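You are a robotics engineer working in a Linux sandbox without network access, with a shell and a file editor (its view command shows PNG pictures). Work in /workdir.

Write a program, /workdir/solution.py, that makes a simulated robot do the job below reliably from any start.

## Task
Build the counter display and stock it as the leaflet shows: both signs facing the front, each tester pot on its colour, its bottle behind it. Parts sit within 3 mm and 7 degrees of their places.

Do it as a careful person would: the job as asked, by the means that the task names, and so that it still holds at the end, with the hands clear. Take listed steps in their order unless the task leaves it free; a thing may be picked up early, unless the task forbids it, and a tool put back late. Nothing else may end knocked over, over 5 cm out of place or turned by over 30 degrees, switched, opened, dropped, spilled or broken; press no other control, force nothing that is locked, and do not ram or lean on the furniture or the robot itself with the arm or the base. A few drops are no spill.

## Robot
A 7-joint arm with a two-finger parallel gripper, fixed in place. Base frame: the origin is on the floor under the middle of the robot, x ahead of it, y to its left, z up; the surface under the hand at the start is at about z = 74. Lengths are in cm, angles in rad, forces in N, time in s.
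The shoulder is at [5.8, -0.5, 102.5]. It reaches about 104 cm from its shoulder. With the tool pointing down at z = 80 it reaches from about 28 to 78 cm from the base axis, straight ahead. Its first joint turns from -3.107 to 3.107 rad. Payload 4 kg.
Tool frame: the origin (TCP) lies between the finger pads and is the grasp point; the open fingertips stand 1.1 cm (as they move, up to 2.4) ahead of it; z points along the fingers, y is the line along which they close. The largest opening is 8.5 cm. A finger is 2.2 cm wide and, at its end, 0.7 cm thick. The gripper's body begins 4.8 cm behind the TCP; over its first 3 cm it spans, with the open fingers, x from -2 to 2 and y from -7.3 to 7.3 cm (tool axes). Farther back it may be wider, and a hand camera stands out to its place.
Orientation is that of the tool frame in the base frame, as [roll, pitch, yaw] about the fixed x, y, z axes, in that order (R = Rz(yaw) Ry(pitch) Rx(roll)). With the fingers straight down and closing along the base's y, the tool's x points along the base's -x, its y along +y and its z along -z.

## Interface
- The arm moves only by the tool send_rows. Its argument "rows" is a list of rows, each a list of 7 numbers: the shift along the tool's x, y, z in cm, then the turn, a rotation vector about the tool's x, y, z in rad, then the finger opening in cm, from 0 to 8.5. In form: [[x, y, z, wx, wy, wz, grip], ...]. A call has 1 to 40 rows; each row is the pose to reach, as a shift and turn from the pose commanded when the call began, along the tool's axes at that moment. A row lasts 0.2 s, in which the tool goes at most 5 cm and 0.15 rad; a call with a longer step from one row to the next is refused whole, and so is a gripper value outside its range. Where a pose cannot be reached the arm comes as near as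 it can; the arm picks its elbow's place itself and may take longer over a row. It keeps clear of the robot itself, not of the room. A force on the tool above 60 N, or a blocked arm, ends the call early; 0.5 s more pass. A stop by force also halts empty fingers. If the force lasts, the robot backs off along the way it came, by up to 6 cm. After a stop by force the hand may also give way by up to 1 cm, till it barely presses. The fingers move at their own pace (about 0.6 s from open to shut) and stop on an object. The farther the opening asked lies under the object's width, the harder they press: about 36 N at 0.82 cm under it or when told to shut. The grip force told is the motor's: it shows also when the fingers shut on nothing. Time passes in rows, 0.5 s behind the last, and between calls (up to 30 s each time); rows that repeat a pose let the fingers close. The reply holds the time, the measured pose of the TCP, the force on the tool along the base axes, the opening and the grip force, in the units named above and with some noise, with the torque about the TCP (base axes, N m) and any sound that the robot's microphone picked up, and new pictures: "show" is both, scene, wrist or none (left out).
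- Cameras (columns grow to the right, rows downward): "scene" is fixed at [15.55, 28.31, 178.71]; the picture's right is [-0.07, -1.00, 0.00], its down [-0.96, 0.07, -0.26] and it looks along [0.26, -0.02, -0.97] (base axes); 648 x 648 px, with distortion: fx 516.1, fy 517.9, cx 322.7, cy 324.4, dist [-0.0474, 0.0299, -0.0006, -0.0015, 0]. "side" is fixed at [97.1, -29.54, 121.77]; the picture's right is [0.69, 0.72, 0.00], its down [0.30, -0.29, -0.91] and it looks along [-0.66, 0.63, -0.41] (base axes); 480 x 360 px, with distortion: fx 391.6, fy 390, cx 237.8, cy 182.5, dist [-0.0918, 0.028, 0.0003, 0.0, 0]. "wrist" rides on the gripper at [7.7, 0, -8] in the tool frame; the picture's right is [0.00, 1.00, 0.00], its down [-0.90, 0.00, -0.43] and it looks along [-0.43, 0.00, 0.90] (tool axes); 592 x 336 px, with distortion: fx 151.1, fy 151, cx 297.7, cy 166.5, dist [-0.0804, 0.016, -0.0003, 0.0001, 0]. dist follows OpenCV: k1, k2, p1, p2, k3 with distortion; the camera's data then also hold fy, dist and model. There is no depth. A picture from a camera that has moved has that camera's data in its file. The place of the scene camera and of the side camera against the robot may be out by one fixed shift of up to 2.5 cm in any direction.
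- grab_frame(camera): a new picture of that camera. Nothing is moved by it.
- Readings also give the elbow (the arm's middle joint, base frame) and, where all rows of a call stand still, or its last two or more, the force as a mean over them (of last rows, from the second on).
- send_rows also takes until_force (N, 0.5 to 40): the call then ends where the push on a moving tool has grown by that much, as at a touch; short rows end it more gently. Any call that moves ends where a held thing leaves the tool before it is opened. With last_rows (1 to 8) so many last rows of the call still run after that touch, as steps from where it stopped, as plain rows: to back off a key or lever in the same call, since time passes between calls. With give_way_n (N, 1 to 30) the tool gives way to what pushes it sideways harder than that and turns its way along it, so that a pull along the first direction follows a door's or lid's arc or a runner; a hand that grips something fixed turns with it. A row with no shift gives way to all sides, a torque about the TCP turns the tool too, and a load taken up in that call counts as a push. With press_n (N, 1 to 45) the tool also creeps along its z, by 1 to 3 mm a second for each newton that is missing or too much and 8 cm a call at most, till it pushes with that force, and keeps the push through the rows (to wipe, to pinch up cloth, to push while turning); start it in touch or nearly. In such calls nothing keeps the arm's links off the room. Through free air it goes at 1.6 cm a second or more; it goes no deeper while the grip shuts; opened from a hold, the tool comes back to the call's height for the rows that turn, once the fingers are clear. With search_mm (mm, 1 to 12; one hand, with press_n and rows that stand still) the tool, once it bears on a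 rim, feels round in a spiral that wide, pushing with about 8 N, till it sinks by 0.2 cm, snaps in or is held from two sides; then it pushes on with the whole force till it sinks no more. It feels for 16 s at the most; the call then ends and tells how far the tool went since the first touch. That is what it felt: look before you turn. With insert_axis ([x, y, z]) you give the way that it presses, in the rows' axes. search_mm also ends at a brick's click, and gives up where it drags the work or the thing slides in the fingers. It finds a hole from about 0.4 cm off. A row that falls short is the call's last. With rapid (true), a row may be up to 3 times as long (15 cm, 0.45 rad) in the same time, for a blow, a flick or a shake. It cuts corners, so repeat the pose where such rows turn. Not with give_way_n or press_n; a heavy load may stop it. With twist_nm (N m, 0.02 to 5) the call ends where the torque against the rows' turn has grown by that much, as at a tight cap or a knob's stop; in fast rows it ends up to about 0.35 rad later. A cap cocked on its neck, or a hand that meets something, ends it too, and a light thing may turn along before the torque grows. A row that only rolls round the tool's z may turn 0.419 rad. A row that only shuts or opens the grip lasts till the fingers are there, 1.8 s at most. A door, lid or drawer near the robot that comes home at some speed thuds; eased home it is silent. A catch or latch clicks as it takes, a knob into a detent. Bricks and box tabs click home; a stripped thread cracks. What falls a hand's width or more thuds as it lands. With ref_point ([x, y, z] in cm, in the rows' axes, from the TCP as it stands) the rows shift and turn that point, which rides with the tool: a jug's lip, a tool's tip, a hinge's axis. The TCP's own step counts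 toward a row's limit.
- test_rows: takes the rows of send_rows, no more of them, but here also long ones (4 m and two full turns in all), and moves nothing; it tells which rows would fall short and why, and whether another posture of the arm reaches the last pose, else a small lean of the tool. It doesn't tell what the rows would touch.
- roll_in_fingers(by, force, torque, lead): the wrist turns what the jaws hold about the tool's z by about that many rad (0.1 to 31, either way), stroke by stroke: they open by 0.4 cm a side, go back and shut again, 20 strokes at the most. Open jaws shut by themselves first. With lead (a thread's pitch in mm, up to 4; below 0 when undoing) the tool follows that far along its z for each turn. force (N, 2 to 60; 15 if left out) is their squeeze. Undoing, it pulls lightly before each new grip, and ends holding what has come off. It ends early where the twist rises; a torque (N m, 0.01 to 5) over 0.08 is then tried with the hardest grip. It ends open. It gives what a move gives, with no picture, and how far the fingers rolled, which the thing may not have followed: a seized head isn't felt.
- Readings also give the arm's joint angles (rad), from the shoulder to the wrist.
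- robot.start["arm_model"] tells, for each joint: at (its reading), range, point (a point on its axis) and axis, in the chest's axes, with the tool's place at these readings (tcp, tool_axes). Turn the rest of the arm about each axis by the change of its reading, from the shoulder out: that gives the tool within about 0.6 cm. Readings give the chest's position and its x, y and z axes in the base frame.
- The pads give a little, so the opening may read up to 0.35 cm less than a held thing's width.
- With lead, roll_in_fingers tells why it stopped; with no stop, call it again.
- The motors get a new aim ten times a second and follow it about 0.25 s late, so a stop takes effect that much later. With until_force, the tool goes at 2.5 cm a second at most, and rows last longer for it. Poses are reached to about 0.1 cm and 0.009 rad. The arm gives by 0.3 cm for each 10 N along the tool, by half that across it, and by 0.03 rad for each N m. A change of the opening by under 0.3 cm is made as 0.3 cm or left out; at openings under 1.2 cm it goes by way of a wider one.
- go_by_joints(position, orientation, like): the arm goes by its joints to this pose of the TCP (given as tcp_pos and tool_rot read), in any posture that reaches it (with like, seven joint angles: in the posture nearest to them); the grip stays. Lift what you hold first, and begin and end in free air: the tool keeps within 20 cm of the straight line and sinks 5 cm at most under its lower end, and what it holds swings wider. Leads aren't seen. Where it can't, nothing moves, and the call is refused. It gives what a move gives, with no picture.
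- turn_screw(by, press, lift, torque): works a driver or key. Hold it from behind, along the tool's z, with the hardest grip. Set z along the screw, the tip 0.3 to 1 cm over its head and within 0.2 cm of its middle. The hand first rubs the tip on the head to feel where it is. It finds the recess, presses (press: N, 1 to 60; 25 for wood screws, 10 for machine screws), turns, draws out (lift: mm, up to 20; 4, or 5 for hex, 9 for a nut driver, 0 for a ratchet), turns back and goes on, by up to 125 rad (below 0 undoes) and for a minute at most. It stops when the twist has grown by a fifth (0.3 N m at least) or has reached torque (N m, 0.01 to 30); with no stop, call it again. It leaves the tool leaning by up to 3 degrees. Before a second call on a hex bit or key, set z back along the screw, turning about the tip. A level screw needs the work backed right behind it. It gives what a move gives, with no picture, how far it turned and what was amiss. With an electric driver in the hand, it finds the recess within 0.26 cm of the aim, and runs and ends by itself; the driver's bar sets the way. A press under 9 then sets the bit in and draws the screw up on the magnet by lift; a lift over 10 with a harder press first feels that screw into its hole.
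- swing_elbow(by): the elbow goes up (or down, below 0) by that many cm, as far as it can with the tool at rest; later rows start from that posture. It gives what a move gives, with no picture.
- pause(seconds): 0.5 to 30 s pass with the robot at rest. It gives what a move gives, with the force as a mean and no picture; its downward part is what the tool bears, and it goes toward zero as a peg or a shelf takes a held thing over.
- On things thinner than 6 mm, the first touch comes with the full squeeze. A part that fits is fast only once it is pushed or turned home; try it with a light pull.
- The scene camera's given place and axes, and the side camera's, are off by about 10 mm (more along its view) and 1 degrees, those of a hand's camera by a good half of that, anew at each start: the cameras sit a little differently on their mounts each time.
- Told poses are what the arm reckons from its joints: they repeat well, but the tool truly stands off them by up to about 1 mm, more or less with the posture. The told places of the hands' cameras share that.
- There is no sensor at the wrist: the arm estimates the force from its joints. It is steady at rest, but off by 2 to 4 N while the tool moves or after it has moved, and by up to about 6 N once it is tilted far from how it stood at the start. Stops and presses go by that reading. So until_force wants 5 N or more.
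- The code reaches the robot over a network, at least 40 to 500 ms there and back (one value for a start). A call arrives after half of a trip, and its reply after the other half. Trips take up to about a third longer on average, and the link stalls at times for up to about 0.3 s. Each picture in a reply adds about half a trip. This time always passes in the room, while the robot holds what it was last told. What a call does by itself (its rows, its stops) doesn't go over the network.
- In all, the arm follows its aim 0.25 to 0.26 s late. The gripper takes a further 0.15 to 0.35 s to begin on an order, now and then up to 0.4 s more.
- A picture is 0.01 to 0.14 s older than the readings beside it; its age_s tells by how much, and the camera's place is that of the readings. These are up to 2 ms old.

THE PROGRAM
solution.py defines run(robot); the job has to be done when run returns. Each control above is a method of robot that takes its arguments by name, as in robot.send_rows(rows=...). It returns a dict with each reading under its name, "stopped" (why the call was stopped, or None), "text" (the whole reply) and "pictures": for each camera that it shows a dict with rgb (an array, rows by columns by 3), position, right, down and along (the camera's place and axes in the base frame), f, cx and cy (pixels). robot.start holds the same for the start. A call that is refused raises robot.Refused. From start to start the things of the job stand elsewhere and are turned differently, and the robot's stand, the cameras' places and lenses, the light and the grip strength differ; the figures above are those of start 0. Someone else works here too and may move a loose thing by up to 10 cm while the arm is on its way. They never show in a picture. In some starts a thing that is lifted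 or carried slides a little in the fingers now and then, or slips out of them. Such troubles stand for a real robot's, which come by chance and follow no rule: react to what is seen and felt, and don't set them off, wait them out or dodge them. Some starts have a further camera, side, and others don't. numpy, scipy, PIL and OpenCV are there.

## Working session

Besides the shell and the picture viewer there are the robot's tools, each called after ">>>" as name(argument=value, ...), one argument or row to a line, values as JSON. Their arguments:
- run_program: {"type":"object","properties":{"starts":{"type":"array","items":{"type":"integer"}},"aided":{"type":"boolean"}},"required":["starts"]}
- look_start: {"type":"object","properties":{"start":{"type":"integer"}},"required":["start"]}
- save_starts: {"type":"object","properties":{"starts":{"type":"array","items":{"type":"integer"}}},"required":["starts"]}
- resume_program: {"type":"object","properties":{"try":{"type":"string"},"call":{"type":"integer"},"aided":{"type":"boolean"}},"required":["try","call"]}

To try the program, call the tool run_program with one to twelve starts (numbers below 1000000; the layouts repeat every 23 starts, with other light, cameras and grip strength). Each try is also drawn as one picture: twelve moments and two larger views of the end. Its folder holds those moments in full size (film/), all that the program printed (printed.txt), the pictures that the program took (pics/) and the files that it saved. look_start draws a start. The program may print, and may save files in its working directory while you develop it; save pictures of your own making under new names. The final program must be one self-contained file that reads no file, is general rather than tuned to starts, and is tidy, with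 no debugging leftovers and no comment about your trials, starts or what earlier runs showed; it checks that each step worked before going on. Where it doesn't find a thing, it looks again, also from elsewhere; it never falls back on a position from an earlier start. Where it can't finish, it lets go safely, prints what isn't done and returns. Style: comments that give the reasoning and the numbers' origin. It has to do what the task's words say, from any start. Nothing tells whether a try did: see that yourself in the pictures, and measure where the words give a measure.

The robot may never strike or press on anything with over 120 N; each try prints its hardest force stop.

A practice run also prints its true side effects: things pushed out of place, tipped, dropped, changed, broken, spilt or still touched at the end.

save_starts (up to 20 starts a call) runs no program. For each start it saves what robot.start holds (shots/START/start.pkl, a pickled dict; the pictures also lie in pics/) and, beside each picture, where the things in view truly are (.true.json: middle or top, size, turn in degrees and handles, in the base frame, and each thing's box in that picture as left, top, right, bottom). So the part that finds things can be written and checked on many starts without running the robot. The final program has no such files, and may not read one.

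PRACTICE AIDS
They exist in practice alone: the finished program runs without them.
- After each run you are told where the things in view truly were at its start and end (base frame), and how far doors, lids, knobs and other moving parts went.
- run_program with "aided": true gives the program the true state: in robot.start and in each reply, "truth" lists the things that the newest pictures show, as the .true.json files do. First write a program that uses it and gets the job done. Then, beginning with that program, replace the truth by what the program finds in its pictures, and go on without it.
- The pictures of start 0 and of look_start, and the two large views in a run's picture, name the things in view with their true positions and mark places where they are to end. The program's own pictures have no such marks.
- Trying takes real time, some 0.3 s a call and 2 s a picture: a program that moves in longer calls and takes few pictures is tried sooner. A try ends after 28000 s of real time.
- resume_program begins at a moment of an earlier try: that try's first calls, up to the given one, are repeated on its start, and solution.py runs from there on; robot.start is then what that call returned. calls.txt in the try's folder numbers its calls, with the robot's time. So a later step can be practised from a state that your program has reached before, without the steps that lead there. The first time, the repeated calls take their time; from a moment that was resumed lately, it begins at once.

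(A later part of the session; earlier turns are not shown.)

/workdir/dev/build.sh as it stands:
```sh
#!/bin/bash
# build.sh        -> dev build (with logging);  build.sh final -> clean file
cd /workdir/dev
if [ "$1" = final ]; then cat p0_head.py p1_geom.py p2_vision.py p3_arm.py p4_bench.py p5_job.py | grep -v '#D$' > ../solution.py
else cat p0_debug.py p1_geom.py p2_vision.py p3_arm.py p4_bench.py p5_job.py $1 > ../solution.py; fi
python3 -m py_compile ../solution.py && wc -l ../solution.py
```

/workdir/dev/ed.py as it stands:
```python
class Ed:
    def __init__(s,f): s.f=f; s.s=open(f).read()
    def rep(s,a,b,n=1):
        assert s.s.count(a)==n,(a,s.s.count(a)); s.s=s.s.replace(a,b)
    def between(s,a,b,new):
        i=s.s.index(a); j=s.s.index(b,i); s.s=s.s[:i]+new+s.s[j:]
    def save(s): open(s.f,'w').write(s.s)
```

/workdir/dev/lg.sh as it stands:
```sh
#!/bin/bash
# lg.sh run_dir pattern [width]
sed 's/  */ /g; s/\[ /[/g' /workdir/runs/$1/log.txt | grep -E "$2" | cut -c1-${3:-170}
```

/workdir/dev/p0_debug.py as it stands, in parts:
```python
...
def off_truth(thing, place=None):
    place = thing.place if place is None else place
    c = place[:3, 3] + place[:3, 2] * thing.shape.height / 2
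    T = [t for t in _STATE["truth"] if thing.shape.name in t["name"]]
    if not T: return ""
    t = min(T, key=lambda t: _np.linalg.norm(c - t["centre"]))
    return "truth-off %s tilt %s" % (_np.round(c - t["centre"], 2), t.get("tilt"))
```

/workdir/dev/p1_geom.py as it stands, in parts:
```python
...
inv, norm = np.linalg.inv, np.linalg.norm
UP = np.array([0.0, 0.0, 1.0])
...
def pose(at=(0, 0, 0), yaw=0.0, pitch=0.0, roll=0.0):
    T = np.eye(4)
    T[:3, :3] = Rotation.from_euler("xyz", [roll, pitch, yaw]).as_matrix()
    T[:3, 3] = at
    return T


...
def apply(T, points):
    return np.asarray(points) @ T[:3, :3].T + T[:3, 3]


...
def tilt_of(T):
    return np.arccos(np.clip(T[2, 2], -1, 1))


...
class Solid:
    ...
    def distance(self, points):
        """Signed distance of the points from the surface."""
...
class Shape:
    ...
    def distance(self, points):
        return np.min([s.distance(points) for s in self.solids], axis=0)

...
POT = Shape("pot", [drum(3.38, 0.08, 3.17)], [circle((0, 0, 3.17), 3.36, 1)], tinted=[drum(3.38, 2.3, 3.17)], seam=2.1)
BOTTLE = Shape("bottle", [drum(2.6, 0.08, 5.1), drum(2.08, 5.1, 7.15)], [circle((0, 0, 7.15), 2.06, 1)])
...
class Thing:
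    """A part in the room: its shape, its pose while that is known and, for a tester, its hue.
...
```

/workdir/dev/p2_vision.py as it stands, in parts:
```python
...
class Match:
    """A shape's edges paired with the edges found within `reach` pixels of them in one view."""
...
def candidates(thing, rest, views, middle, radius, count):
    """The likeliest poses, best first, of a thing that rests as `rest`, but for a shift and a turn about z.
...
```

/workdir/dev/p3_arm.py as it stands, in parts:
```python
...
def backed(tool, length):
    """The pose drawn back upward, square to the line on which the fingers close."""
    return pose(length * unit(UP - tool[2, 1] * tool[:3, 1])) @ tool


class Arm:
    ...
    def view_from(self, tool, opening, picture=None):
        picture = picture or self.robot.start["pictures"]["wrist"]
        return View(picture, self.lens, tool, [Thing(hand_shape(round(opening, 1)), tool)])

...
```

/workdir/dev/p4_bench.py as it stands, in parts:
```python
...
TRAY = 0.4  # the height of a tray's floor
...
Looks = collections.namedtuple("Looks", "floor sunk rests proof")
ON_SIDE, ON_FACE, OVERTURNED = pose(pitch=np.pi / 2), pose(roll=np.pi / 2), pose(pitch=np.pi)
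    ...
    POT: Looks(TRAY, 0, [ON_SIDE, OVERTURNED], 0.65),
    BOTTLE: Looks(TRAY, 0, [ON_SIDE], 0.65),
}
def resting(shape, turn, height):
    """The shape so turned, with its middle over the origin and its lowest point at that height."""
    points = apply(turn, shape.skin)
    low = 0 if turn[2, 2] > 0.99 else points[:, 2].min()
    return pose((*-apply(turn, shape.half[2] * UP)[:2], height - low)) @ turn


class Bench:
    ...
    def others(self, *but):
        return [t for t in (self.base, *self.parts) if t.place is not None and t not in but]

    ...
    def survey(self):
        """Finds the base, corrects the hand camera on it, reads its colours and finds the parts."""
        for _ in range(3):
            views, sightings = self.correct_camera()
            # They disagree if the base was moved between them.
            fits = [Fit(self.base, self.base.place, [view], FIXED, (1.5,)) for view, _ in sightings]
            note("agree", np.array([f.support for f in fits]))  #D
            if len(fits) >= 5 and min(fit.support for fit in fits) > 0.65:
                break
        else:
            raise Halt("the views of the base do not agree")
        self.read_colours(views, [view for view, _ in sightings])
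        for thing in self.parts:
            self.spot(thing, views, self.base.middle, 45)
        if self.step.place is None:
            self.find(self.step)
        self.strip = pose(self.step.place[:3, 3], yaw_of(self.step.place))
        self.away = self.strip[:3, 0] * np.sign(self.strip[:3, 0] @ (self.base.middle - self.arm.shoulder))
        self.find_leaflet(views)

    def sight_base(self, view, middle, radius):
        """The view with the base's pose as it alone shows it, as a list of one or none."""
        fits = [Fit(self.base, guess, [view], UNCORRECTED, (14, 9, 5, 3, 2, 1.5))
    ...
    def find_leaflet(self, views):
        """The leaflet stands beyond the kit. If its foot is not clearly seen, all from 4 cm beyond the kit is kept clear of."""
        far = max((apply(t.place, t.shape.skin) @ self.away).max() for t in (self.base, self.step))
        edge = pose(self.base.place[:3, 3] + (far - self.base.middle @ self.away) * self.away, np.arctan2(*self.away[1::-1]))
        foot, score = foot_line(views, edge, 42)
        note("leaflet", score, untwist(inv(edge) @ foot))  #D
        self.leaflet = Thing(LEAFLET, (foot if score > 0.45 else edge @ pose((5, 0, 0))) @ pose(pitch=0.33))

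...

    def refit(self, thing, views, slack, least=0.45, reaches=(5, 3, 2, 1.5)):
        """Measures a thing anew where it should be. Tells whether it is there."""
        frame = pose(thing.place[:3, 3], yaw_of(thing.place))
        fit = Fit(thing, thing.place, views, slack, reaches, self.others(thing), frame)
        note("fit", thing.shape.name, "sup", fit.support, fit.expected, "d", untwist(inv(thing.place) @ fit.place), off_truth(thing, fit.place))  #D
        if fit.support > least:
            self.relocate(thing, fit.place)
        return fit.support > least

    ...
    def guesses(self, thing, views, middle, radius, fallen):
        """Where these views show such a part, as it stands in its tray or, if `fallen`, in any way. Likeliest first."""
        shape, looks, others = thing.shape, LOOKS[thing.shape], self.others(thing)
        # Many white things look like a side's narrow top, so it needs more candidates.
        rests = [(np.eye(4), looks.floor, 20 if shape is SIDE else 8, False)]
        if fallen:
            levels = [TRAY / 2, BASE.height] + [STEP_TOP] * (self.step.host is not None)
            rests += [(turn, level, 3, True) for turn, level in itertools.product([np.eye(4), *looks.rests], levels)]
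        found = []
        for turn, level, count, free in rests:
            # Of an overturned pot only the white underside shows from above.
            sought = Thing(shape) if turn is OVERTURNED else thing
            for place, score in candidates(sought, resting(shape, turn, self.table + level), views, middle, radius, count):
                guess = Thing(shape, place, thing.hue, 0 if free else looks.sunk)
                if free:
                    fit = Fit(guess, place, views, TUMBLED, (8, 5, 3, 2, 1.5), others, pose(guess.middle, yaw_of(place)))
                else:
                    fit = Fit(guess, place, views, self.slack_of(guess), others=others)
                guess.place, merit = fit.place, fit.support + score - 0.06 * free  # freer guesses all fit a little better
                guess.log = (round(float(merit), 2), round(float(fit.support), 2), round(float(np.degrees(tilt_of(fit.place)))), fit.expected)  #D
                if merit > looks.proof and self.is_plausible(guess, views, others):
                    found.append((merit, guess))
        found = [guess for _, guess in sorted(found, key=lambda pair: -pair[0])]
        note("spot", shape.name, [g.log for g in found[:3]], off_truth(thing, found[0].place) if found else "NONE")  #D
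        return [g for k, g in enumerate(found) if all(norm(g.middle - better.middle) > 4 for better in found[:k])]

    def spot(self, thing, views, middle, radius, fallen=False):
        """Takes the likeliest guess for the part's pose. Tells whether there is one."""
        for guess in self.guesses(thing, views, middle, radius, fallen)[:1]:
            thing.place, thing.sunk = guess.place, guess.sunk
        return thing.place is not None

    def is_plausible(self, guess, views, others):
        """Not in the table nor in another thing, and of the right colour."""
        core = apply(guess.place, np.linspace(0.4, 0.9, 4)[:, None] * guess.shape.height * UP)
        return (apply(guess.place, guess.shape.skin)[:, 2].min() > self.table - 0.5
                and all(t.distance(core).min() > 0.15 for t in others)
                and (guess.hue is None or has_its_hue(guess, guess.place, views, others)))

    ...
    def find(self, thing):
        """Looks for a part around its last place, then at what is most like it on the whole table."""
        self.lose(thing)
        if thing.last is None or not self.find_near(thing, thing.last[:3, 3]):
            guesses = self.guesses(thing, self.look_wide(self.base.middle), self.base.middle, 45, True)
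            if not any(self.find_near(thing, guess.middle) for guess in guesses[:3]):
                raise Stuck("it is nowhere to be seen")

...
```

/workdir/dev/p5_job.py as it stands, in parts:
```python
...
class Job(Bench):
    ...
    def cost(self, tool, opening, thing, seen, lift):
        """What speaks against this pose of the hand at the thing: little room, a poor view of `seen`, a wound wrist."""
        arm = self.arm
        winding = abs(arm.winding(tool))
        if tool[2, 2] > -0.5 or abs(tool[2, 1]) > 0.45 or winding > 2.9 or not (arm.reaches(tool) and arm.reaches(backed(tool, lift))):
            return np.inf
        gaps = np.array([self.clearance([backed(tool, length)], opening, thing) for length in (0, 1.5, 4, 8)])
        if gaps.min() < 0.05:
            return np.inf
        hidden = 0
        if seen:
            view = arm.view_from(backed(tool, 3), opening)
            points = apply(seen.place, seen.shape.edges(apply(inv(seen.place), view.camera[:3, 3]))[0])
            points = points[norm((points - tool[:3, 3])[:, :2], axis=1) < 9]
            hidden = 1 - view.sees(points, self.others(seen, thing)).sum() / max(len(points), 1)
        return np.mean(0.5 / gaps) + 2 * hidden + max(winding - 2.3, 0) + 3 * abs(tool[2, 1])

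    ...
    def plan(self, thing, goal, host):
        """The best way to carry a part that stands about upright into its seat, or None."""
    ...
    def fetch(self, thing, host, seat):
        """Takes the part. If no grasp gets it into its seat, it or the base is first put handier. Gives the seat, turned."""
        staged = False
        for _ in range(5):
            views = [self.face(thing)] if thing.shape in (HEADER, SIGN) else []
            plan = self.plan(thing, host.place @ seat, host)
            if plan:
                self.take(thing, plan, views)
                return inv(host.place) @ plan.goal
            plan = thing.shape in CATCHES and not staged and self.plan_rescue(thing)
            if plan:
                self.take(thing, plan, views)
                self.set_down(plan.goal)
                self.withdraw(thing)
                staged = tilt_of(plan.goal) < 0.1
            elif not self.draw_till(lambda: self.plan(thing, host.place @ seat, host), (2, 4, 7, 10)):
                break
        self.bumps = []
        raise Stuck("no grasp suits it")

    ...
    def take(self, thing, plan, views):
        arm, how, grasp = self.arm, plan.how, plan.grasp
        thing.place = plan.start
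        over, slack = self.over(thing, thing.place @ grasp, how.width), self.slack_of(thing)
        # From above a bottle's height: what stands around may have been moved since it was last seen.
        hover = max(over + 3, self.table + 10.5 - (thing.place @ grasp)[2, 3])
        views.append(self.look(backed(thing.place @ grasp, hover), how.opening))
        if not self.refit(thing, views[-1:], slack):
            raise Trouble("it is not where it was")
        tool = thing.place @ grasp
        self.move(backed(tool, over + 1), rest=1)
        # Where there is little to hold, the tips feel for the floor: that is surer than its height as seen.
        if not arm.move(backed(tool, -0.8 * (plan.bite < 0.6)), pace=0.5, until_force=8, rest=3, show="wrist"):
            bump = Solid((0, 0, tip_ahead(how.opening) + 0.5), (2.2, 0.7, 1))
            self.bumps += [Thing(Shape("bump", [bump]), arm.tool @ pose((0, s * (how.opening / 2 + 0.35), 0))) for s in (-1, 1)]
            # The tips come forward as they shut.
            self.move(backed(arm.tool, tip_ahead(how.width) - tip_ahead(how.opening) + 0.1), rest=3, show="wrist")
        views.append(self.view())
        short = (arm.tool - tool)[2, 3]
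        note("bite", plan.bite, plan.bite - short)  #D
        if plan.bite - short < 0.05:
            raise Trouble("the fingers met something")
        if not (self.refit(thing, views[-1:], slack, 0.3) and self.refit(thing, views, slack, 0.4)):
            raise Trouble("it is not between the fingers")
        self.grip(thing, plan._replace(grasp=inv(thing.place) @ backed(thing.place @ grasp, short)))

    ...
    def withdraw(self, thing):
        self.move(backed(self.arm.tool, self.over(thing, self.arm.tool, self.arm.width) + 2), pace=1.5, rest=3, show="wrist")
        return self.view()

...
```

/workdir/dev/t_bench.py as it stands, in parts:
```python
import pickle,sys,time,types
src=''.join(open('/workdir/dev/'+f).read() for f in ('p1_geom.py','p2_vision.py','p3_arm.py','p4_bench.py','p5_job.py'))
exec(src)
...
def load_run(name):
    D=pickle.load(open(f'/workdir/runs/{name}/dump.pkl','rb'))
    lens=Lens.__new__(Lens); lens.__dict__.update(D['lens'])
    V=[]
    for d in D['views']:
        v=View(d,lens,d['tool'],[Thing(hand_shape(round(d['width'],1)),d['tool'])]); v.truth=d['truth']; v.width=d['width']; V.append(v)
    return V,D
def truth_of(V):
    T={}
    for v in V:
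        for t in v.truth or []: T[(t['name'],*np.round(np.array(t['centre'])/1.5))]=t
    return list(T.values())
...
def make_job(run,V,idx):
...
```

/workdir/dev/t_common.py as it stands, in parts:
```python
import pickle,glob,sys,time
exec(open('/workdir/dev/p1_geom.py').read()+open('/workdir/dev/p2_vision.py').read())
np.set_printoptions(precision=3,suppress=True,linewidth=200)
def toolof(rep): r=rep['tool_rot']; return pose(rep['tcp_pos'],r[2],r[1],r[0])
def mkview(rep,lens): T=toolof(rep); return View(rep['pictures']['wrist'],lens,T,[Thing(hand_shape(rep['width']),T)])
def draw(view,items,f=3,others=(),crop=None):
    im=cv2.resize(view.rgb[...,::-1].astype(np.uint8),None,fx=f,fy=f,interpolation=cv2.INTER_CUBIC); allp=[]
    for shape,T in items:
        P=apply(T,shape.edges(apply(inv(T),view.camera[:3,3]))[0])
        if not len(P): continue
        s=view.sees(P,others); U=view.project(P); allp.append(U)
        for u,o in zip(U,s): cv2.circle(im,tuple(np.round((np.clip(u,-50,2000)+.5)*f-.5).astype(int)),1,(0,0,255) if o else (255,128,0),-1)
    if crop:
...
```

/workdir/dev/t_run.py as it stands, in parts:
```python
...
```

>>> run_program(
  starts=[26,28,29,30],
  aided=true,
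)

```text
start 26: the program ran to its end; ended at 2943 s after 708 calls; force stops 0; side effects: none; picture: runs/019_start26/film.png
truly, at the start (base frame, cm): display base middle [60.2, 35.7, 74.9], turned -52.0 degrees; display side middle [30.4, 53.7, 77.8], turned -45.0 degrees; display side middle [25.1, 48.4, 77.8], turned -45.0 degrees; display step middle [39.3, 50.5, 75.1], turned 45.0 degrees; header board middle [29.5, 60.3, 80.9], turned 45.0 degrees; front sign middle [38.6, 61.9, 76.0], turned 45.0 degrees; tester pot middle [68.0, 11.2, 76.0], turned -44.0 degrees; tester bottle middle [82.4, 14.6, 78.0], turned -44.0 degrees; tester pot middle [80.9, 24.6, 76.0], turned -44.0 degrees; tester bottle middle [69.4, 1.2, 78.0], turned -44.0 degrees; tester pot middle [63.7, 6.7, 76.0], turned -44.0 degrees; tester bottle middle [86.7, 19.0, 78.0], turned -44.0 degrees; tester pot middle [72.3, 15.7, 76.0], turned -44.0 degrees; tester bottle middle [73.7, 5.6, 78.0], turned -44.0 degrees; tester pot middle [76.6, 20.1, 76.0], turned -44.0 degrees; tester bottle middle [78.0, 10.1, 78.0], turned -44.0 degrees
truly, at the end (base frame, cm): display base middle [53.4, 30.0, 74.9], turned -59.0 degrees; display side middle [50.4, 43.2, 78.0], turned -59.0 degrees; display side middle [63.7, 21.3, 78.0], turned 121.0 degrees; display step middle [57.1, 32.2, 81.0], turned -59.0 degrees; header board middle [58.8, 33.2, 87.0], turned -59.0 degrees; front sign middle [48.0, 26.8, 76.4], turned -59.0 degrees; tester pot middle [46.3, 36.9, 76.6], turned -26.0 degrees; tester bottle middle [51.4, 40.0, 84.5], turned -13.0 degrees; tester pot middle [48.8, 32.7, 76.6], turned 112.0 degrees; tester bottle middle [53.8, 35.9, 84.5], turned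 -122.0 degrees; tester pot middle [51.2, 28.7, 76.6], turned 134.0 degrees; tester bottle middle [57.2, 32.3, 83.0], turned 23.0 degrees; tester pot middle [53.7, 24.5, 76.6], turned -40.0 degrees; tester bottle middle [58.9, 27.7, 84.5], turned -69.0 degrees; tester pot middle [56.2, 20.4, 76.6], turned -161.0 degrees; tester bottle middle [61.3, 23.6, 84.5], turned 72.0 degrees
Not done: a bottle is not in its place; it is nowhere to be seen.
VERDICT ['bottle 1.81/90']

start 28: the program ran to its end; ended at 1437 s after 348 calls; force stops 0; side effects: display side1 on the floor; picture: runs/019_start28/film.png
truly, at the start (base frame, cm): display base middle [50.1, 37.4, 74.9], turned 136.0 degrees; display side middle [23.3, 53.7, 77.8], turned -45.0 degrees; display side middle [18.0, 48.4, 77.8], turned -45.0 degrees; display step middle [32.2, 50.6, 75.1], turned 45.0 degrees; header board middle [22.4, 60.3, 80.9], turned 45.0 degrees; front sign middle [31.5, 61.9, 76.0], turned 45.0 degrees; tester pot middle [62.7, 11.2, 76.0], turned -46.0 degrees; tester bottle middle [77.2, 14.0, 78.0], turned -46.0 degrees; tester pot middle [76.7, 22.3, 76.0], turned -145.0 degrees; tester bottle middle [63.8, 1.1, 78.0], turned -46.0 degrees; tester pot middle [58.3, 6.9, 76.0], turned -46.0 degrees; tester bottle middle [81.7, 18.3, 78.0], turned -46.0 degrees; tester pot middle [67.2, 15.5, 76.0], turned -46.0 degrees; tester bottle middle [68.3, 5.4, 78.0], turned -46.0 degrees; tester pot middle [71.7, 19.8, 76.0], turned -46.0 degrees; tester bottle middle [72.7, 9.7, 78.0], turned -46.0 degrees
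truly, at the end (base frame, cm): display base middle [50.2, 37.3, 74.9], turned 136.0 degrees; display side middle [38.0, 43.2, 78.0], turned -44.0 degrees; display side middle [32.2, 31.9, 2.7], turned -61.0 degrees; display step middle [32.2, 50.6, 75.1], turned 45.0 degrees; header board middle [22.4, 60.3, 80.9], turned 45.0 degrees; front sign middle [31.5, 61.9, 76.0], turned 45.0 degrees; tester pot middle [58.9, 32.6, 76.6], turned -42.0 degrees; tester bottle middle [77.2, 14.0, 78.0], turned -46.0 degrees; tester pot middle [55.4, 35.8, 76.6], turned -40.0 degrees; tester bottle middle [63.8, 1.1, 78.0], turned -46.0 degrees; tester pot middle [52.0, 39.2, 76.6], turned 116.0 degrees; tester bottle middle [81.7, 18.3, 78.0], turned -46.0 degrees; tester pot middle [48.6, 42.5, 76.6], turned 30.0 degrees; tester bottle middle [68.3, 5.4, 78.0], turned -46.0 degrees; tester pot middle [45.0, 46.0, 76.6], turned 58.0 degrees; tester bottle middle [72.7, 9.7, 78.0], turned -46.0 degrees
Not done: a side is not in its place; it is nowhere to be seen.
Not done: a step is not in its place; what it rests on is missing.
Not done: a header board is not in its place; what it rests on is missing.
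Not done: a bottle is not in its place; what it rests on is missing.
Not done: a bottle is not in its place; what it rests on is missing.
Not done: a bottle is not in its place; what it rests on is missing.
Not done: a bottle is not in its place; what it rests on is missing.
Not done: a bottle is not in its place; what it rests on is missing.
Not done: a front sign is not in its place; no grasp suits it.
VERDICT ['side 25.69/0', 'step 23.02/0', 'header board 36.67/3', 'bottle 26.56/0', 'bottle 31.23/0', 'bottle 35.94/0', 'bottle 40.67/0', 'bottle 45.41/0', 'front sign 30.56/0']

start 29: the program ran to its end; ended at 2681 s after 623 calls; force stops 0; side effects: tester pot teal on the floor; picture: runs/019_start29/film.png
truly, at the start (base frame, cm): display base middle [51.6, 37.2, 74.9], turned -146.0 degrees; display side middle [26.9, 57.3, 77.8], turned -45.0 degrees; display side middle [21.6, 52.0, 77.8], turned -45.0 degrees; display step middle [35.7, 54.1, 75.1], turned 45.0 degrees; header board middle [26.0, 63.8, 80.9], turned 45.0 degrees; front sign middle [35.0, 65.4, 76.0], turned 45.0 degrees; tester pot middle [65.1, 15.9, 76.0], turned -49.0 degrees; tester bottle middle [79.7, 18.1, 78.0], turned -49.0 degrees; tester pot middle [79.1, 28.2, 76.0], turned -49.0 degrees; tester bottle middle [65.7, 5.8, 78.0], turned -49.0 degrees; tester pot middle [60.4, 11.9, 76.0], turned -49.0 degrees; tester bottle middle [84.3, 22.1, 78.0], turned -49.0 degrees; tester pot middle [69.7, 20.0, 76.0], turned -49.0 degrees; tester bottle middle [70.3, 9.9, 78.0], turned -49.0 degrees; tester pot middle [74.4, 24.1, 76.0], turned -49.0 degrees; tester bottle middle [75.0, 14.0, 78.0], turned -49.0 degrees
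truly, at the end (base frame, cm): display base middle [51.7, 37.2, 74.9], turned -146.0 degrees; display side middle [43.4, 26.6, 78.0], turned 33.0 degrees; display side middle [64.7, 40.7, 78.0], turned 34.0 degrees; display step middle [54.1, 33.6, 81.0], turned -147.0 degrees; header board middle [55.1, 32.2, 87.0], turned -147.0 degrees; front sign middle [48.2, 42.5, 76.4], turned -147.0 degrees; tester pot middle [58.3, 44.7, 76.6], turned -165.0 degrees; tester bottle middle [61.5, 39.7, 84.5], turned -150.0 degrees; tester pot middle [54.2, 42.0, 76.6], turned -121.0 degrees; tester bottle middle [57.6, 37.0, 84.5], turned 97.0 degrees; tester pot middle [50.2, 39.3, 76.6], turned 124.0 degrees; tester bottle middle [53.5, 34.4, 84.5], turned -76.0 degrees; tester pot middle [22.2, 23.1, 1.7], turned -42.0 degrees; tester bottle middle [49.6, 31.6, 84.5], turned 68.0 degrees; tester pot middle [42.2, 34.1, 76.6], turned -101.0 degrees; tester bottle middle [45.5, 29.0, 84.5], turned -61.0 degrees
Not done: a pot is not in its place; it is nowhere to be seen.
VERDICT ['side 0.09/180', 'pot 4.70/0']

start 30: the program ran to its end; ended at 2304 s after 596 calls; force stops 0; side effects: none; picture: runs/019_start30/film.png
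truly, at the start (base frame, cm): display base middle [46.4, 27.9, 74.9], turned 136.0 degrees; display side middle [20.2, 50.2, 77.8], turned -44.0 degrees; display side middle [14.9, 44.8, 77.8], turned -44.0 degrees; display step middle [29.1, 47.0, 75.1], turned 46.0 degrees; header board middle [19.2, 56.7, 80.9], turned 46.0 degrees; front sign middle [28.2, 58.4, 76.0], turned 46.0 degrees; tester pot middle [58.5, 7.7, 76.0], turned -47.0 degrees; tester bottle middle [73.0, 10.5, 78.0], turned -47.0 degrees; tester pot middle [72.0, 20.5, 76.0], turned -47.0 degrees; tester bottle middle [59.4, -2.3, 78.0], turned -47.0 degrees; tester pot middle [53.9, 3.5, 76.0], turned -47.0 degrees; tester bottle middle [77.5, 14.7, 78.0], turned -47.0 degrees; tester pot middle [63.0, 12.0, 76.0], turned -47.0 degrees; tester bottle middle [63.9, 1.9, 78.0], turned -47.0 degrees; tester pot middle [67.5, 16.3, 76.0], turned -47.0 degrees; tester bottle middle [68.5, 6.2, 78.0], turned -47.0 degrees
truly, at the end (base frame, cm): display base middle [46.4, 27.9, 74.9], turned 136.0 degrees; display side middle [52.7, 16.0, 78.0], turned -44.0 degrees; display side middle [34.2, 33.6, 78.0], turned 136.0 degrees; display step middle [43.5, 24.8, 81.0], turned 136.0 degrees; header board middle [42.2, 23.5, 87.0], turned 136.0 degrees; front sign middle [50.7, 32.5, 76.4], turned 136.0 degrees; tester pot middle [55.2, 23.2, 76.6], turned 119.0 degrees; tester bottle middle [51.1, 18.7, 84.5], turned 106.0 degrees; tester pot middle [51.8, 26.5, 76.6], turned 37.0 degrees; tester bottle middle [23.7, 42.0, 78.0], turned -152.0 degrees; tester pot middle [48.1, 29.7, 76.6], turned 148.0 degrees; tester bottle middle [44.2, 25.4, 84.5], turned -140.0 degrees; tester pot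 middle [44.7, 33.2, 76.6], turned 16.0 degrees; tester bottle middle [40.7, 28.8, 84.5], turned -72.0 degrees; tester pot middle [41.2, 36.3, 76.6], turned -29.0 degrees; tester bottle middle [37.1, 32.1, 84.5], turned 97.0 degrees
Not done: a bottle is not in its place; the fingers missed it.
VERDICT ['side 0.09/180', 'bottle 4.66/0']
```

```bash
cd /workdir/dev; for r in 26 28 29 30; do echo "--- $r"; ./lg.sh 019_start$r "=====|FORCED|TROUBLE|STAGE|SETTLE|DRAW|HOST|leaflet" 130 | grep -v "forced drop" | awk '/=====/{h=$0;n++;next} {if(h){print n,h;h=""} print}' | sed 's/truth-off/T/' | head -24; done
```

```text
--- 26
leaflet 0.732 [11.25 3.25 0. 0. 0. 0.24]
1 ===== side
DRAW 3.75
2 ===== side
FORCED DROP side 10 21 [67.45 26.2 87.1 ]
STAGE side 1.923 takes 40 w 5.4 bite 0.257 lean [0.55 0.001] -1.027 tilt 90.373 0.138
7 ===== bottle
FORCED DROP bottle 15 24 [59.63 35. 97.07]
TROUBLE bottle no grasp suits it [59.66 33.79 96.3 ] T [0.68 -3.23 9.84] tilt 90
TROUBLE bottle it is nowhere to be seen [59.72 33.9 96.32] T [0.72 -3.12 9.86] tilt 90
9 ===== bottle
FORCED DROP bottle 1 15 [71. 19.91 91. ]
11 ===== pot
STAGE pot 0.777 takes 8 w 3.4 bite 1.089 lean [-0.3 0. ] -0.3 tilt 0.006 0.0
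FORCED DROP pot 19 31 [39.13 50.35 100.35]
STAGE pot 0.425 takes 47 w 3.4 bite 0.8 lean [-0. 0.] -0.0 tilt 0.022 0.0
DRAW 4.25
DRAW 2.25
DRAW 2.25
DRAW 2.25
TROUBLE pot no grasp suits it [56.28 31.43 93.61] T [7.97 -6.77 15.43] tilt 0
STAGE pot 0.426 takes 51 w 3.4 bite 0.8 lean [-0. 0.] -0.0 tilt 0.011 0.0
DRAW 2.25
DRAW 2.25
--- 28
leaflet 0.868 [14.75 -3.25 0. 0. 0. 0. ]
1 ===== side
FORCED DROP side 9 21 [43.68 33.15 85.39]
TROUBLE side it is nowhere to be seen [58.24 66.16 92.55] T [36.38 13.35 11.98] tilt 0
TROUBLE side it is nowhere to be seen [58.03 66.16 92.67] T [36.19 13.35 12.1 ] tilt 0
2 ===== side
TROUBLE side it is not between the fingers [23.4 53.63 80.03] T [-0.18 0.22 -1. ] tilt 0
TROUBLE side it is not between the fingers [23.49 53.62 80. ] T [-0.14 0.26 -1.02] tilt 0
TROUBLE side it is not between the fingers [23.39 53.61 79.98] T [-0.23 0.21 -1.04] tilt 0
TROUBLE side it is not between the fingers [23.43 53.62 79.92] T [-0.17 0.23 -1.1 ] tilt 0
TROUBLE side it is not between the fingers [23.44 53.65 79.97] T [-0.2 0.3 -1.04] tilt 0
TROUBLE side it is not between the fingers [23.45 53.6 80.01] T [-0.17 0.21 -1.01] tilt 0
TROUBLE side it is not between the fingers [23.39 53.69 79.95] T [-0.24 0.3 -1.07] tilt 0
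10 ===== pot
FORCED DROP pot 0 14 [61.45 18.37 81.37]
12 ===== pot
FORCED DROP pot 3 24 [55.85 19. 82.36]
STAGE pot 1.795 takes 21 w 3.4 bite 1.346 lean [0.8 -0. ] -0.778 tilt 90.348 0.05
15 ===== front sign
TROUBLE front sign no grasp suits it [32.5 60.68 86.13] T [0.46 -0.69 8.89] tilt 0
TROUBLE front sign no grasp suits it [32.62 60.77 86.15] T [0.58 -0.61 8.91] tilt 0
16 ===== side
TROUBLE side it is not where it was [43.64 33.18 85.48] T [5.66 -10.02 4.23] tilt 0
TROUBLE side it is nowhere to be seen [32.89 61.04 89.12] T [-5.58 18.48 7.97] tilt 0
--- 29
leaflet 0.834 [12.5 -4.25 0. 0. 0. -0.03]
1 ===== side
TROUBLE side no grasp suits it [50.61 34.24 86.56] T [24.17 -21.73 5.83] tilt 0
FORCED DROP side 9 24 [44.65 45.95 86.03]
STAGE side 1.97 takes 42 w 5.4 bite 0.257 lean [0.55 0.02] -1.008 tilt 89.25 0.0
6 ===== bottle
FORCED DROP bottle 28 45 [58.27 34.34 106.01]
STAGE bottle 1.224 takes 25 w 2.6 bite 1.107 lean [0.55 -0. ] -1.018 tilt 89.863 0.0
8 ===== bottle
FORCED DROP bottle 4 21 [55.68 25.46 101.08]
STAGE bottle 3.842 takes 29 w 2.6 bite 0.8 lean [-0. -0.] 0.025 tilt 91.41 90.0
STAGE bottle 1.022 takes 43 w 2.6 bite 1.107 lean [0.55 -0. ] -1.021 tilt 90.0 0.0
13 ===== pot
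FORCED DROP pot 28 57 [53. 31.61 102.05]
TROUBLE pot it is nowhere to be seen [35.51 72.58 89.01] T [-18.8 31.13 10.93] tilt 0
STAGE pot 3.564 takes 14 w 3.4 bite 0.8 lean [-0. -0.] -0.05 tilt 92.88 90.0
TROUBLE pot it is not where it was [23.73 65.52 84.7 ] T [-26.47 26.12 6.52] tilt 0
STAGE pot 3.889 takes 12 w 3.4 bite 1.089 lean [-0.3 -0. ] -0.371 tilt 94.042 90.0
TROUBLE pot the fingers missed it [24.74 67.41 85.26] T [-25.74 28.29 7.12] tilt 0
STAGE pot 3.897 takes 12 w 3.4 bite 1.089 lean [-0.3 -0. ] -0.462 tilt 99.279 90.0
TROUBLE pot it is not between the fingers [25.25 67.94 84.7 ] T [-25.28 28.87 6.58] tilt 0
STAGE pot 3.897 takes 12 w 3.4 bite 1.089 lean [-0.3 -0. ] -0.469 tilt 99.711 90.0
TROUBLE pot it is not between the fingers [25.54 68.31 85.32] T [-25.02 29.27 7.22] tilt 0
STAGE pot 3.568 takes 16 w 3.4 bite 0.8 lean [-0. -0.] -0.096 tilt 95.51 90.0
--- 30
leaflet 0.768 [11.75 -2.5 0. 0. 0. 0.225]
1 ===== side
FORCED DROP side 3 34 [24.04 46.11 85.11]
STAGE side 5.658 takes 8 w 6.5 bite 0.239 lean [-0.3 -0.002] -0.3 tilt 90.135 90.0
STAGE side 1.899 takes 44 w 5.4 bite 0.257 lean [0.55 -0. ] -1.021 tilt 90.0 0.0
6 ===== bottle
FORCED DROP bottle 14 22 [47.91 22.26 94.18]
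STAGE bottle 5.645 takes 4 w 7.2 bite 0.274 lean [0.296 0.175] 0.3 tilt 80.403 90.0
STAGE bottle 1.061 takes 40 w 2.6 bite 1.107 lean [0.55 -0. ] -1.021 tilt 90.0 0.0
TROUBLE bottle the fingers missed it [23.49 41.43 82.25] T [0.6 -0.11 0.71] tilt 180
TROUBLE bottle the fingers missed it [23.17 41.64 82.6 ] T [0.38 -0.08 1.09] tilt 179
TROUBLE bottle the fingers missed it [23.51 41.32 83.55] T [0.14 -0.57 2.01] tilt 179
TROUBLE bottle the fingers missed it [23.89 41.3 84.14] T [0.13 0.1 2.51] tilt 175
TROUBLE bottle stopped in row 3: the held thing left the tool; the commanded pose is [23.79 41.18 86.12] T [-0.08 -0.52 4.
TROUBLE bottle the fingers missed it [23.84 41.59 84.17] T [-0.08 0.05 2.63] tilt 179
TROUBLE bottle the fingers missed it [23.68 42. 84.16] T [-0.04 -0.24 2.62] tilt 180
TROUBLE bottle the fingers missed it [23.61 41.94 84.16] T [0.12 -0.37 2.62] tilt 180
TROUBLE bottle the fingers missed it [23.59 42.04 84.16] T [0.05 -0.29 2.63] tilt 180
9 ===== bottle
FORCED DROP bottle 16 36 [43.95 26.64 107.3 ]
10 ===== pot
FORCED DROP pot 13 39 [56.86 15.32 88.38]
TROUBLE pot stopped in row 6: the held thing left the tool; the commanded pose is [59.89 17.2 84.18] T [0.43 0.49 6.58] ti
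11 ===== pot
```

```bash
cd /workdir/dev; sed 's/  */ /g; s/\[ /[/g; s/ q \[[^]]*\]//; s/truth-off/T/' ../runs/019_start28/log.txt | awk '/=====/{k++} k==2' | grep -E "view|fit|plan|spot|TROUB|bite|stock" | cut -c1-170 | head -24; echo ---; sed 's/  */ /g; s/\[ /[/g; s/ q \[[^]]*\]//; s/truth-off/T/' ../runs/019_start29/log.txt | awk '/=====/{k++} k<=1' | grep -E "view|fit|plan|spot side|TROUB|bite|stock|cal" | cut -c1-170 | head -34
```

```text
plan side 0.636 lean -0.15 wind 1.169 -1.785
 view 44
fit side sup 0.977 53 d [-0.025 -0.158 -0.006 -0. 0.021 0.005] T [0.02 0.04 -0.01] tilt 0
 view 45
bite 0.949 0.934
fit side sup 0.0 0 d [0. 0. 0. 0. -0. 0.] T [0.02 0.04 -0.01] tilt 0
TROUBLE side it is not between the fingers [23.4 53.63 80.03] T [-0.18 0.22 -1. ] tilt 0
 view 46
 view 47
 view 48
 view 49
stock 3 []
spot side [(1.46, 0.88, 0, 232), (1.27, 0.82, 1, 378)] T [-0. 0.01 -0.06] tilt 0
plan side 0.643 lean -0.15 wind 1.178 -1.785
 view 50
fit side sup 0.914 52 d [0.027 -0.031 0.002 -0. -0. 0.001] T [0. 0.05 -0.06] tilt 0
 view 51
bite 0.951 0.915
fit side sup 0.0 0 d [0. -0. 0. 0. 0. 0.] T [0. 0.05 -0.06] tilt 0
TROUBLE side it is not between the fingers [23.49 53.62 80. ] T [-0.14 0.26 -1.02] tilt 0
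 view 52
 view 53
 view 54
 view 55
---
 view 0
 view 1
 view 2
 view 3
 view 4
cal [-0.026 0.478 0.661 0.007 0.012 -0.009 -0. 0.2 0.142 0.085] T [-0.01 0.05 0.01] tilt 0
 view 5
 view 6
 view 7
 view 8
 view 9
cal 6 [-0.029 0.28 0.599 0.009 0.006 -0.004 0.003 -0.506 -1.169 0.107] T [0.03 0.03 -0.05] tilt 0
spot side [(1.37, 0.96, 3, 141), (1.29, 0.83, 2, 212), (1.29, 0.85, 0, 219)] T [50.21 25.46 -0.01] tilt 0
spot side [(1.29, 0.83, 2, 212), (1.29, 0.85, 0, 219)] T [0.03 0.17 0. ] tilt 0
TROUBLE side no grasp suits it [50.61 34.24 86.56] T [24.17 -21.73 5.83] tilt 0
 view 10
 view 11
 view 12
 view 13
stock 0 []
spot side [] NONE
 view 14
 view 15
 view 16
 view 17
spot side [(1.36, 0.96, 2, 158), (1.3, 0.85, 0, 164), (1.07, 0.65, 6, 191)] T [48.83 24.38 -0.01] tilt 0
 view 18
 view 19
 view 20
 view 21
stock 0 []
spot side [] NONE
 view 22
 view 23
```

```bash
cd /workdir/dev; export OMP_NUM_THREADS=1; python3 t_run.py 019_start28 44,45 2 1.05; cp /tmp/a.png /tmp/b.png; python3 t_run.py 019_start29 0,1,2,3 2 1.05; python3 -c "
import cv2,numpy as np
a,b=cv2.imread('/tmp/b.png'),cv2.imread('/tmp/a.png'); cv2.imwrite('/tmp/a.png',np.vstack([a,b]))"; sed 's/  */ /g; s/\[ /[/g; s/ q \[[^]]*\]//; s/truth-off/T/' ../runs/019_start28/log.txt | awk '/=====/{k++} k==2' | grep -E "fit|plan|spot|TROUB|bite" | cut -c1-170 | sed -n '37,50p'
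```

```text
plan side 0.644 lean -0.15 wind 1.181 -1.785
fit side sup 0.989 52 d [0.031 0.004 -0. -0. 0.005 0. ] T [-0.03 0.06 -0.06] tilt 0
bite 0.949 0.967
fit side sup 0.0 0 d [-0. 0. 0. -0. 0. 0.] T [-0.03 0.06 -0.06] tilt 0
TROUBLE side it is not between the fingers [23.39 53.69 79.95] T [-0.24 0.3 -1.07] tilt 0
spot side [(1.5, 0.91, 0, 229), (1.24, 0.8, 1, 305)] T [-0. 0.04 -0.06] tilt 0
plan side 0.636 lean 0.15 wind -1.957 -1.609
fit side sup 0.977 53 d [0.06 -0.002 0.006 0. 0.001 0.001] T [0.04 -0.01 -0.06] tilt 0
bite 0.958 0.894
fit side sup 0.95 55 d [0.018 -0.017 -0. 0. -0.001 -0.004] T [0.04 -0.03 -0.06] tilt 0
fit side sup 0.959 108 d [-0.005 0.007 -0.001 0. -0.001 0.002] T [0.04 -0.02 -0.06] tilt 0
fit base sup 0.994 165 d [0.017 -0.083 0.019 0. -0. 0. ] T [0.02 0.05 -0.08] tilt 0
fit base sup 0.978 151 d [-0.014 -0.003 -0.017 0. 0. -0. ] T [0.04 0.05 -0.1 ] tilt 0
fit base sup 0.992 133 d [-0.05 0.001 0.011 -0. -0.001 0.005] T [-0.03 0.11 -0.08] tilt 0
```

View /tmp/a.png

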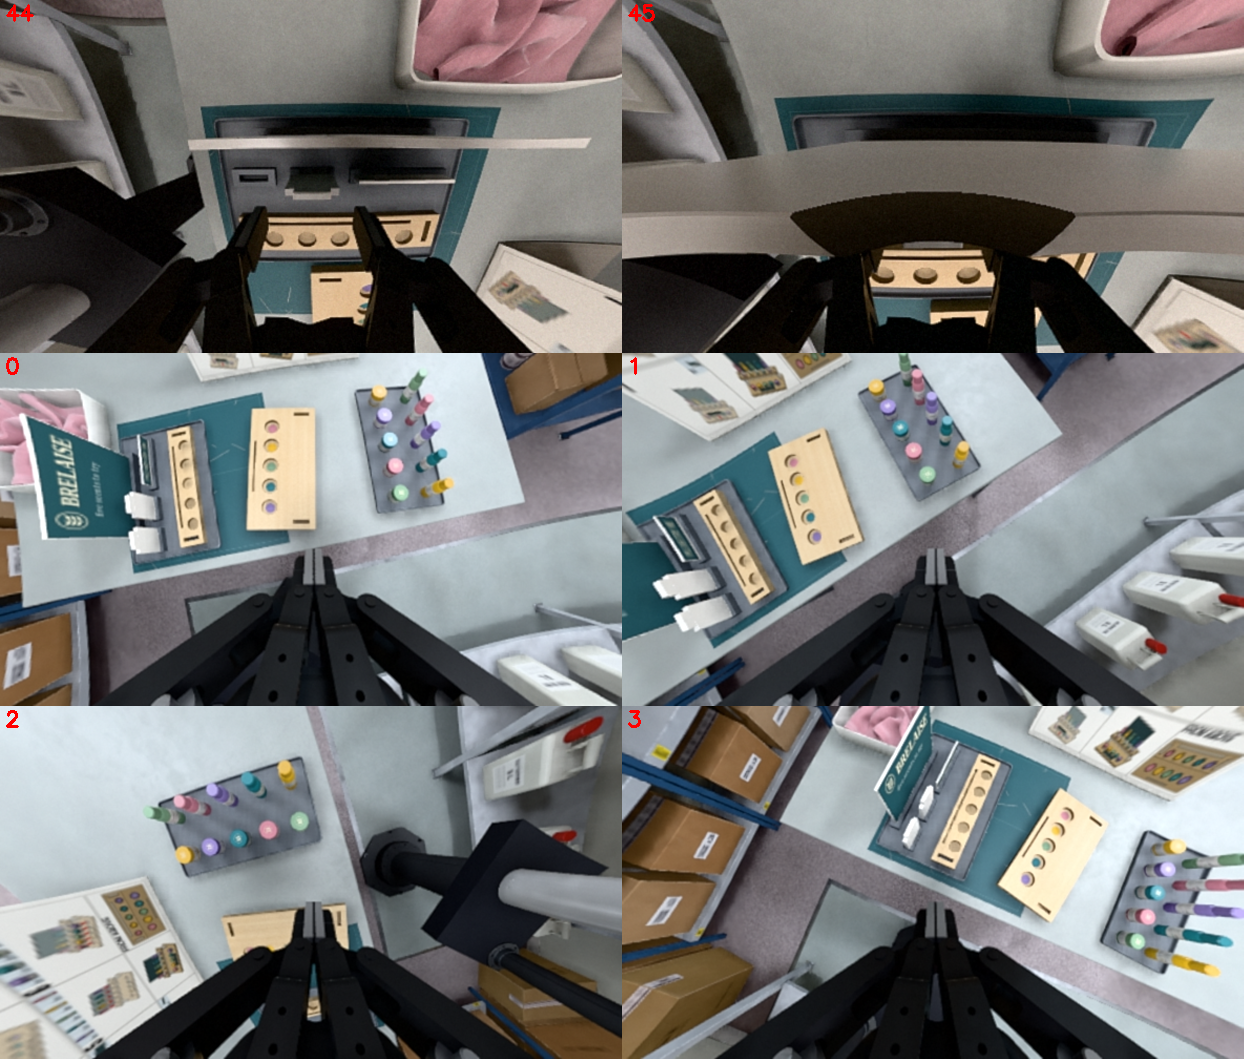

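```bash
cd /workdir/dev; export OMP_NUM_THREADS=1
python3 - <<'E'
from ed import Ed
e=Ed('p4_bench.py')
e.rep('''    BOTTLE: Looks(TRAY, 0, [ON_SIDE], 0.65),''','''    BOTTLE: Looks(TRAY, 0, [ON_SIDE, OVERTURNED], 0.65),''')
e.rep('''            sought = Thing(shape) if turn is OVERTURNED else thing''','''            sought = Thing(shape) if shape is POT and turn is OVERTURNED else thing''')
e.rep('''        for thing in self.parts:
            self.spot(thing, views, self.base.middle, 45)
        if self.step.place is None:
            self.find(self.step)
''','''        if not self.spot(self.step, views, self.base.middle, 45):
            self.find(self.step)
''')
e.rep('''        self.find_leaflet(views)
''','''        self.find_leaflet(views)
        for thing in self.parts[1:]:
            self.spot(thing, views, self.base.middle, 45)
''')
e.rep('''        """Not in the table nor in another thing, and of the right colour."""''','''        """Within reach, not in the table nor in another thing nor among the leaflet's drawings, and of the right colour."""''')
e.rep('''        return (apply(guess.place, guess.shape.skin)[:, 2].min() > self.table - 0.5
                and all(t.distance(core).min() > 0.15 for t in others)
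''','''        return (norm((guess.middle - self.arm.shoulder)[:2]) < 92
                and apply(guess.place, guess.shape.skin)[:, 2].min() > self.table - 0.5
                and all(t.distance(core).min() > 0.15 for t in others)
                and not (self.leaflet and self.leaflet.distance(core).max() < -1)
''')
e.rep('''    def refit(self, thing, views, slack, least=0.45, reaches=(5, 3, 2, 1.5)):''','''    def shows(self, view, thing):
        """Whether enough of the thing's outline is in view to tell if it is there."""
        return Match(view, thing, thing.place, 1.5, self.others(thing)).expected >= 25

    def refit(self, thing, views, slack, least=0.45, reaches=(5, 3, 2, 1.5)):''')
e.save()
e=Ed('p5_job.py')
e.rep('''            view = arm.view_from(backed(tool, 3), opening)''','''            view = arm.view_from(backed(tool, 0 if seen is thing else 3), opening)''')
e.rep('''        if not (self.refit(thing, views[-1:], slack, 0.3) and self.refit(thing, views, slack, 0.4)):''',
'''        if self.shows(views[-1], thing) and not (self.refit(thing, views[-1:], slack, 0.3) and self.refit(thing, views, slack, 0.4)):''')
e.rep('''                self.withdraw(thing)
                staged = tilt_of(plan.goal) < 0.1
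''','''                self.withdraw(thing)
                self.find(thing)  # it may have rolled or toppled, and here it shows better which end is which
                staged = tilt_of(thing.place) < 0.1
''')
e.save()
E
sed 's/  */ /g; s/\[ /[/g; s/ q \[[^]]*\]//; s/truth-off/T/' ../runs/019_start30/log.txt | awk '/=====/{k++} k==6' | grep -E "view|spot|STAGE|TROUB" | cut -c1-130 | head -32 | tr '\n' ';' | sed 's/; view/,/g'; cat t_spot.py | head -20
```

```text
 view 50, 51;TROUBLE bottle forced drop [47.9 22.28 94.21] T [-3.56 3.2 6.17] tilt 0, 52, 53, 54, 55;spot bottle [(0.78, 0.63, 80, 287)] T [0.02 -0.07 -0.21] tilt 93;STAGE bottle 5.645 takes 4 w 7.2 bite 0.274 lean [0.296 0.175] 0.3 tilt 80.403 90.0, 56, 57, 58, 59;STAGE bottle 1.061 takes 40 w 2.6 bite 1.107 lean [0.55 -0. ] -1.021 tilt 90.0 0.0, 60, 61, 62, 63, 64, 65;TROUBLE bottle the fingers missed it [23.49 41.43 82.25] T [0.6 -0.11 0.71] tilt 180, 66, 67, 68, 69;spot bottle [(0.8, 0.54, 2, 341), (0.78, 0.43, 0, 340), (0.77, 0.52, 1, 338)] T [0.08 0.03 0.3 ] tilt 180, 70, 71;TROUBLE bottle the fingers missed it [23.17 41.64 82.6 ] T [0.38 -0.08 1.09] tilt 179, 72, 73, 74;from t_run import *
H={SIDE:(.6,1.05),STEP:(.4,0),HEADER:(.6,1.05),SIGN:(.6,1.05),POT:(.4,0),BOTTLE:(.4,0)}
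HUES=np.radians([-9,42,105,-173,-92])
def test(run,idx):
    V,D=load_run(run); V=[V[i] for i in idx]; T={}
    for v in V:
        for t in v.truth: T[(t['name'],*np.round(t['centre']))]=t
    T=list(T.values()); base=[t for t in T if 'base' in t['name']][0]; known=[Thing(BASE,truepose(base))]; out=[]
    for shape,hue in [(STEP,None),(HEADER,None),(SIGN,None),(SIDE,None),(SIDE,None)]+[(s,h) for s in (POT,BOTTLE) for h in HUES]:
        th=Thing(shape,None,hue,H[shape][1]); fits=[]
        slack=[2,2,.05,.003,.003,.3]
        if shape in(HEADER,SIGN): slack[3]=.05
        for k,(g,sc) in enumerate(candidates(th,pose((0,0,73.95+H[shape][0])),V,base['centre'],45,12)):
            f=Fit(th,g,V,slack,others=known); c=apply(f.place,UP*shape.height/2)
            if any(t.distance(apply(f.place,UP*(shape.height-.3)))<.5 for t in known): continue
            ok=min(norm(c-t['centre']) for t in T if SH[t['name']] is shape)<.6
            if hue is not None:
                h=hue_of(colour_at(apply(f.place,.65*shape.top.half[0]*around(12)+shape.height*UP),V))
                if not(abs(h)>.04 and abs(wrap(np.angle(h)-hue))<.45):
                    if ok and k==0: out.append('(hue %.2f %.2f)'%(abs(h),wrap(np.angle(h)-hue)))
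```

```bash
cd /workdir/dev; export OMP_NUM_THREADS=1
cat > t_g.py <<'E'
from t_bench import *
# t_g.py run views kind index cx cy
run=sys.argv[1]; idx=[int(x) for x in sys.argv[2].split(',')]; V,D=load_run(run); job=make_job(run,V,range(5))
TRUTH[:]=truth_of([V[i] for i in idx]); thing=getattr(job,sys.argv[3])[int(sys.argv[4])]
VERBOSE=True; t0=time.time()
G=job.guesses(thing,[V[i] for i in idx],np.array([float(sys.argv[5]),float(sys.argv[6]),76]),14,True); print(time.time()-t0)
E
python3 t_g.py 019_start30 66,67,68,69 bottles 1 23.5 41.4; python3 t_g.py 019_start30 72,73,74,75 bottles 1 23.5 41.4;  python3 t_run.py 019_start30 53,55,56,66,67,68 3 1.4 150,40,450,240
```

```text
3.3248112201690674
3.2773423194885254
```

View /tmp/a.png

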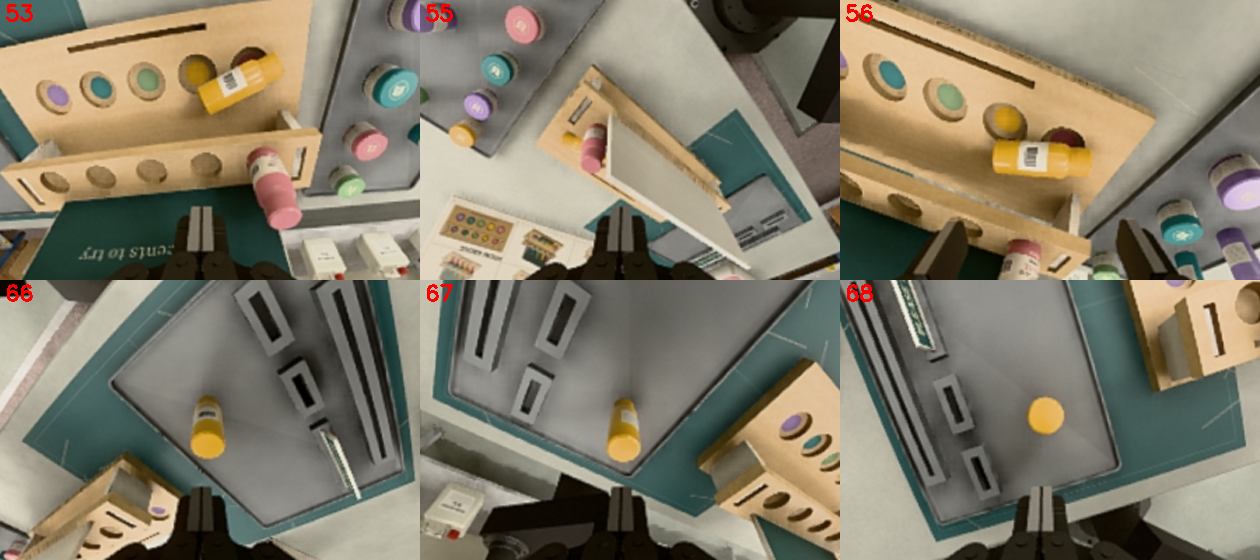

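```bash
cd /workdir/dev; export OMP_NUM_THREADS=1
python3 - <<'E'
from ed import Ed
e=Ed('p4_bench.py')
e.rep('''            for place, score in candidates(sought, resting(shape, turn, self.table + level), views, middle, radius, count):
''','''            places = candidates(sought, resting(shape, turn, self.table + level), views, middle, radius, count)
            if shape is BOTTLE and turn is ON_SIDE:  # only its edges tell its cap from its foot
                places += [(place @ pose(shape.height * UP) @ OVERTURNED, score) for place, score in places]
            for place, score in places:
''')
e.save()
E
sed -i 's/print(time.time()-t0)/print(LOG[-1],round(time.time()-t0))/' t_g.py
python3 t_g.py 019_start30 66,67,68,69 bottles 1 23.5 41.4; python3 t_g.py 019_start30 72,73,74,75 bottles 1 23.5 41.4; python3 t_g.py 019_start30 52,53,54,55 bottles 1 47.9 22.3;  python3 t_g.py 018_start25 53,54,55,56 bottles 0 65 22
```

```text
('spot', 'bottle', [(1.3, 0.93, 180, 254), (1.0, 0.62, 179, 252), (0.8, 0.54, 2, 341)], 0.06) 4
('spot', 'bottle', [(1.31, 0.93, 180, 251), (1.01, 0.62, 179, 252), (0.83, 0.57, 1, 339)], 0.06) 4
('spot', 'bottle', [(0.88, 0.73, 95, 319), (0.73, 0.58, 82, 343)], 0.09) 4
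('spot', 'bottle', [(0.97, 0.73, 91, 302), (0.9, 0.65, 85, 327), (0.7, 0.56, 91, 324)], 0.1) 4
```

```bash
cd /workdir/dev; python3 - <<'E'
from ed import Ed
e=Ed('p4_bench.py')
e.rep('''        for thing in self.parts[1:]:
            self.spot(thing, views, self.base.middle, 45)
''','''        for thing in self.parts:
            if thing is not self.step:
                self.spot(thing, views, self.base.middle, 45)
''')
e.save()
E
./build.sh
```

```text
1683 ../solution.py
```

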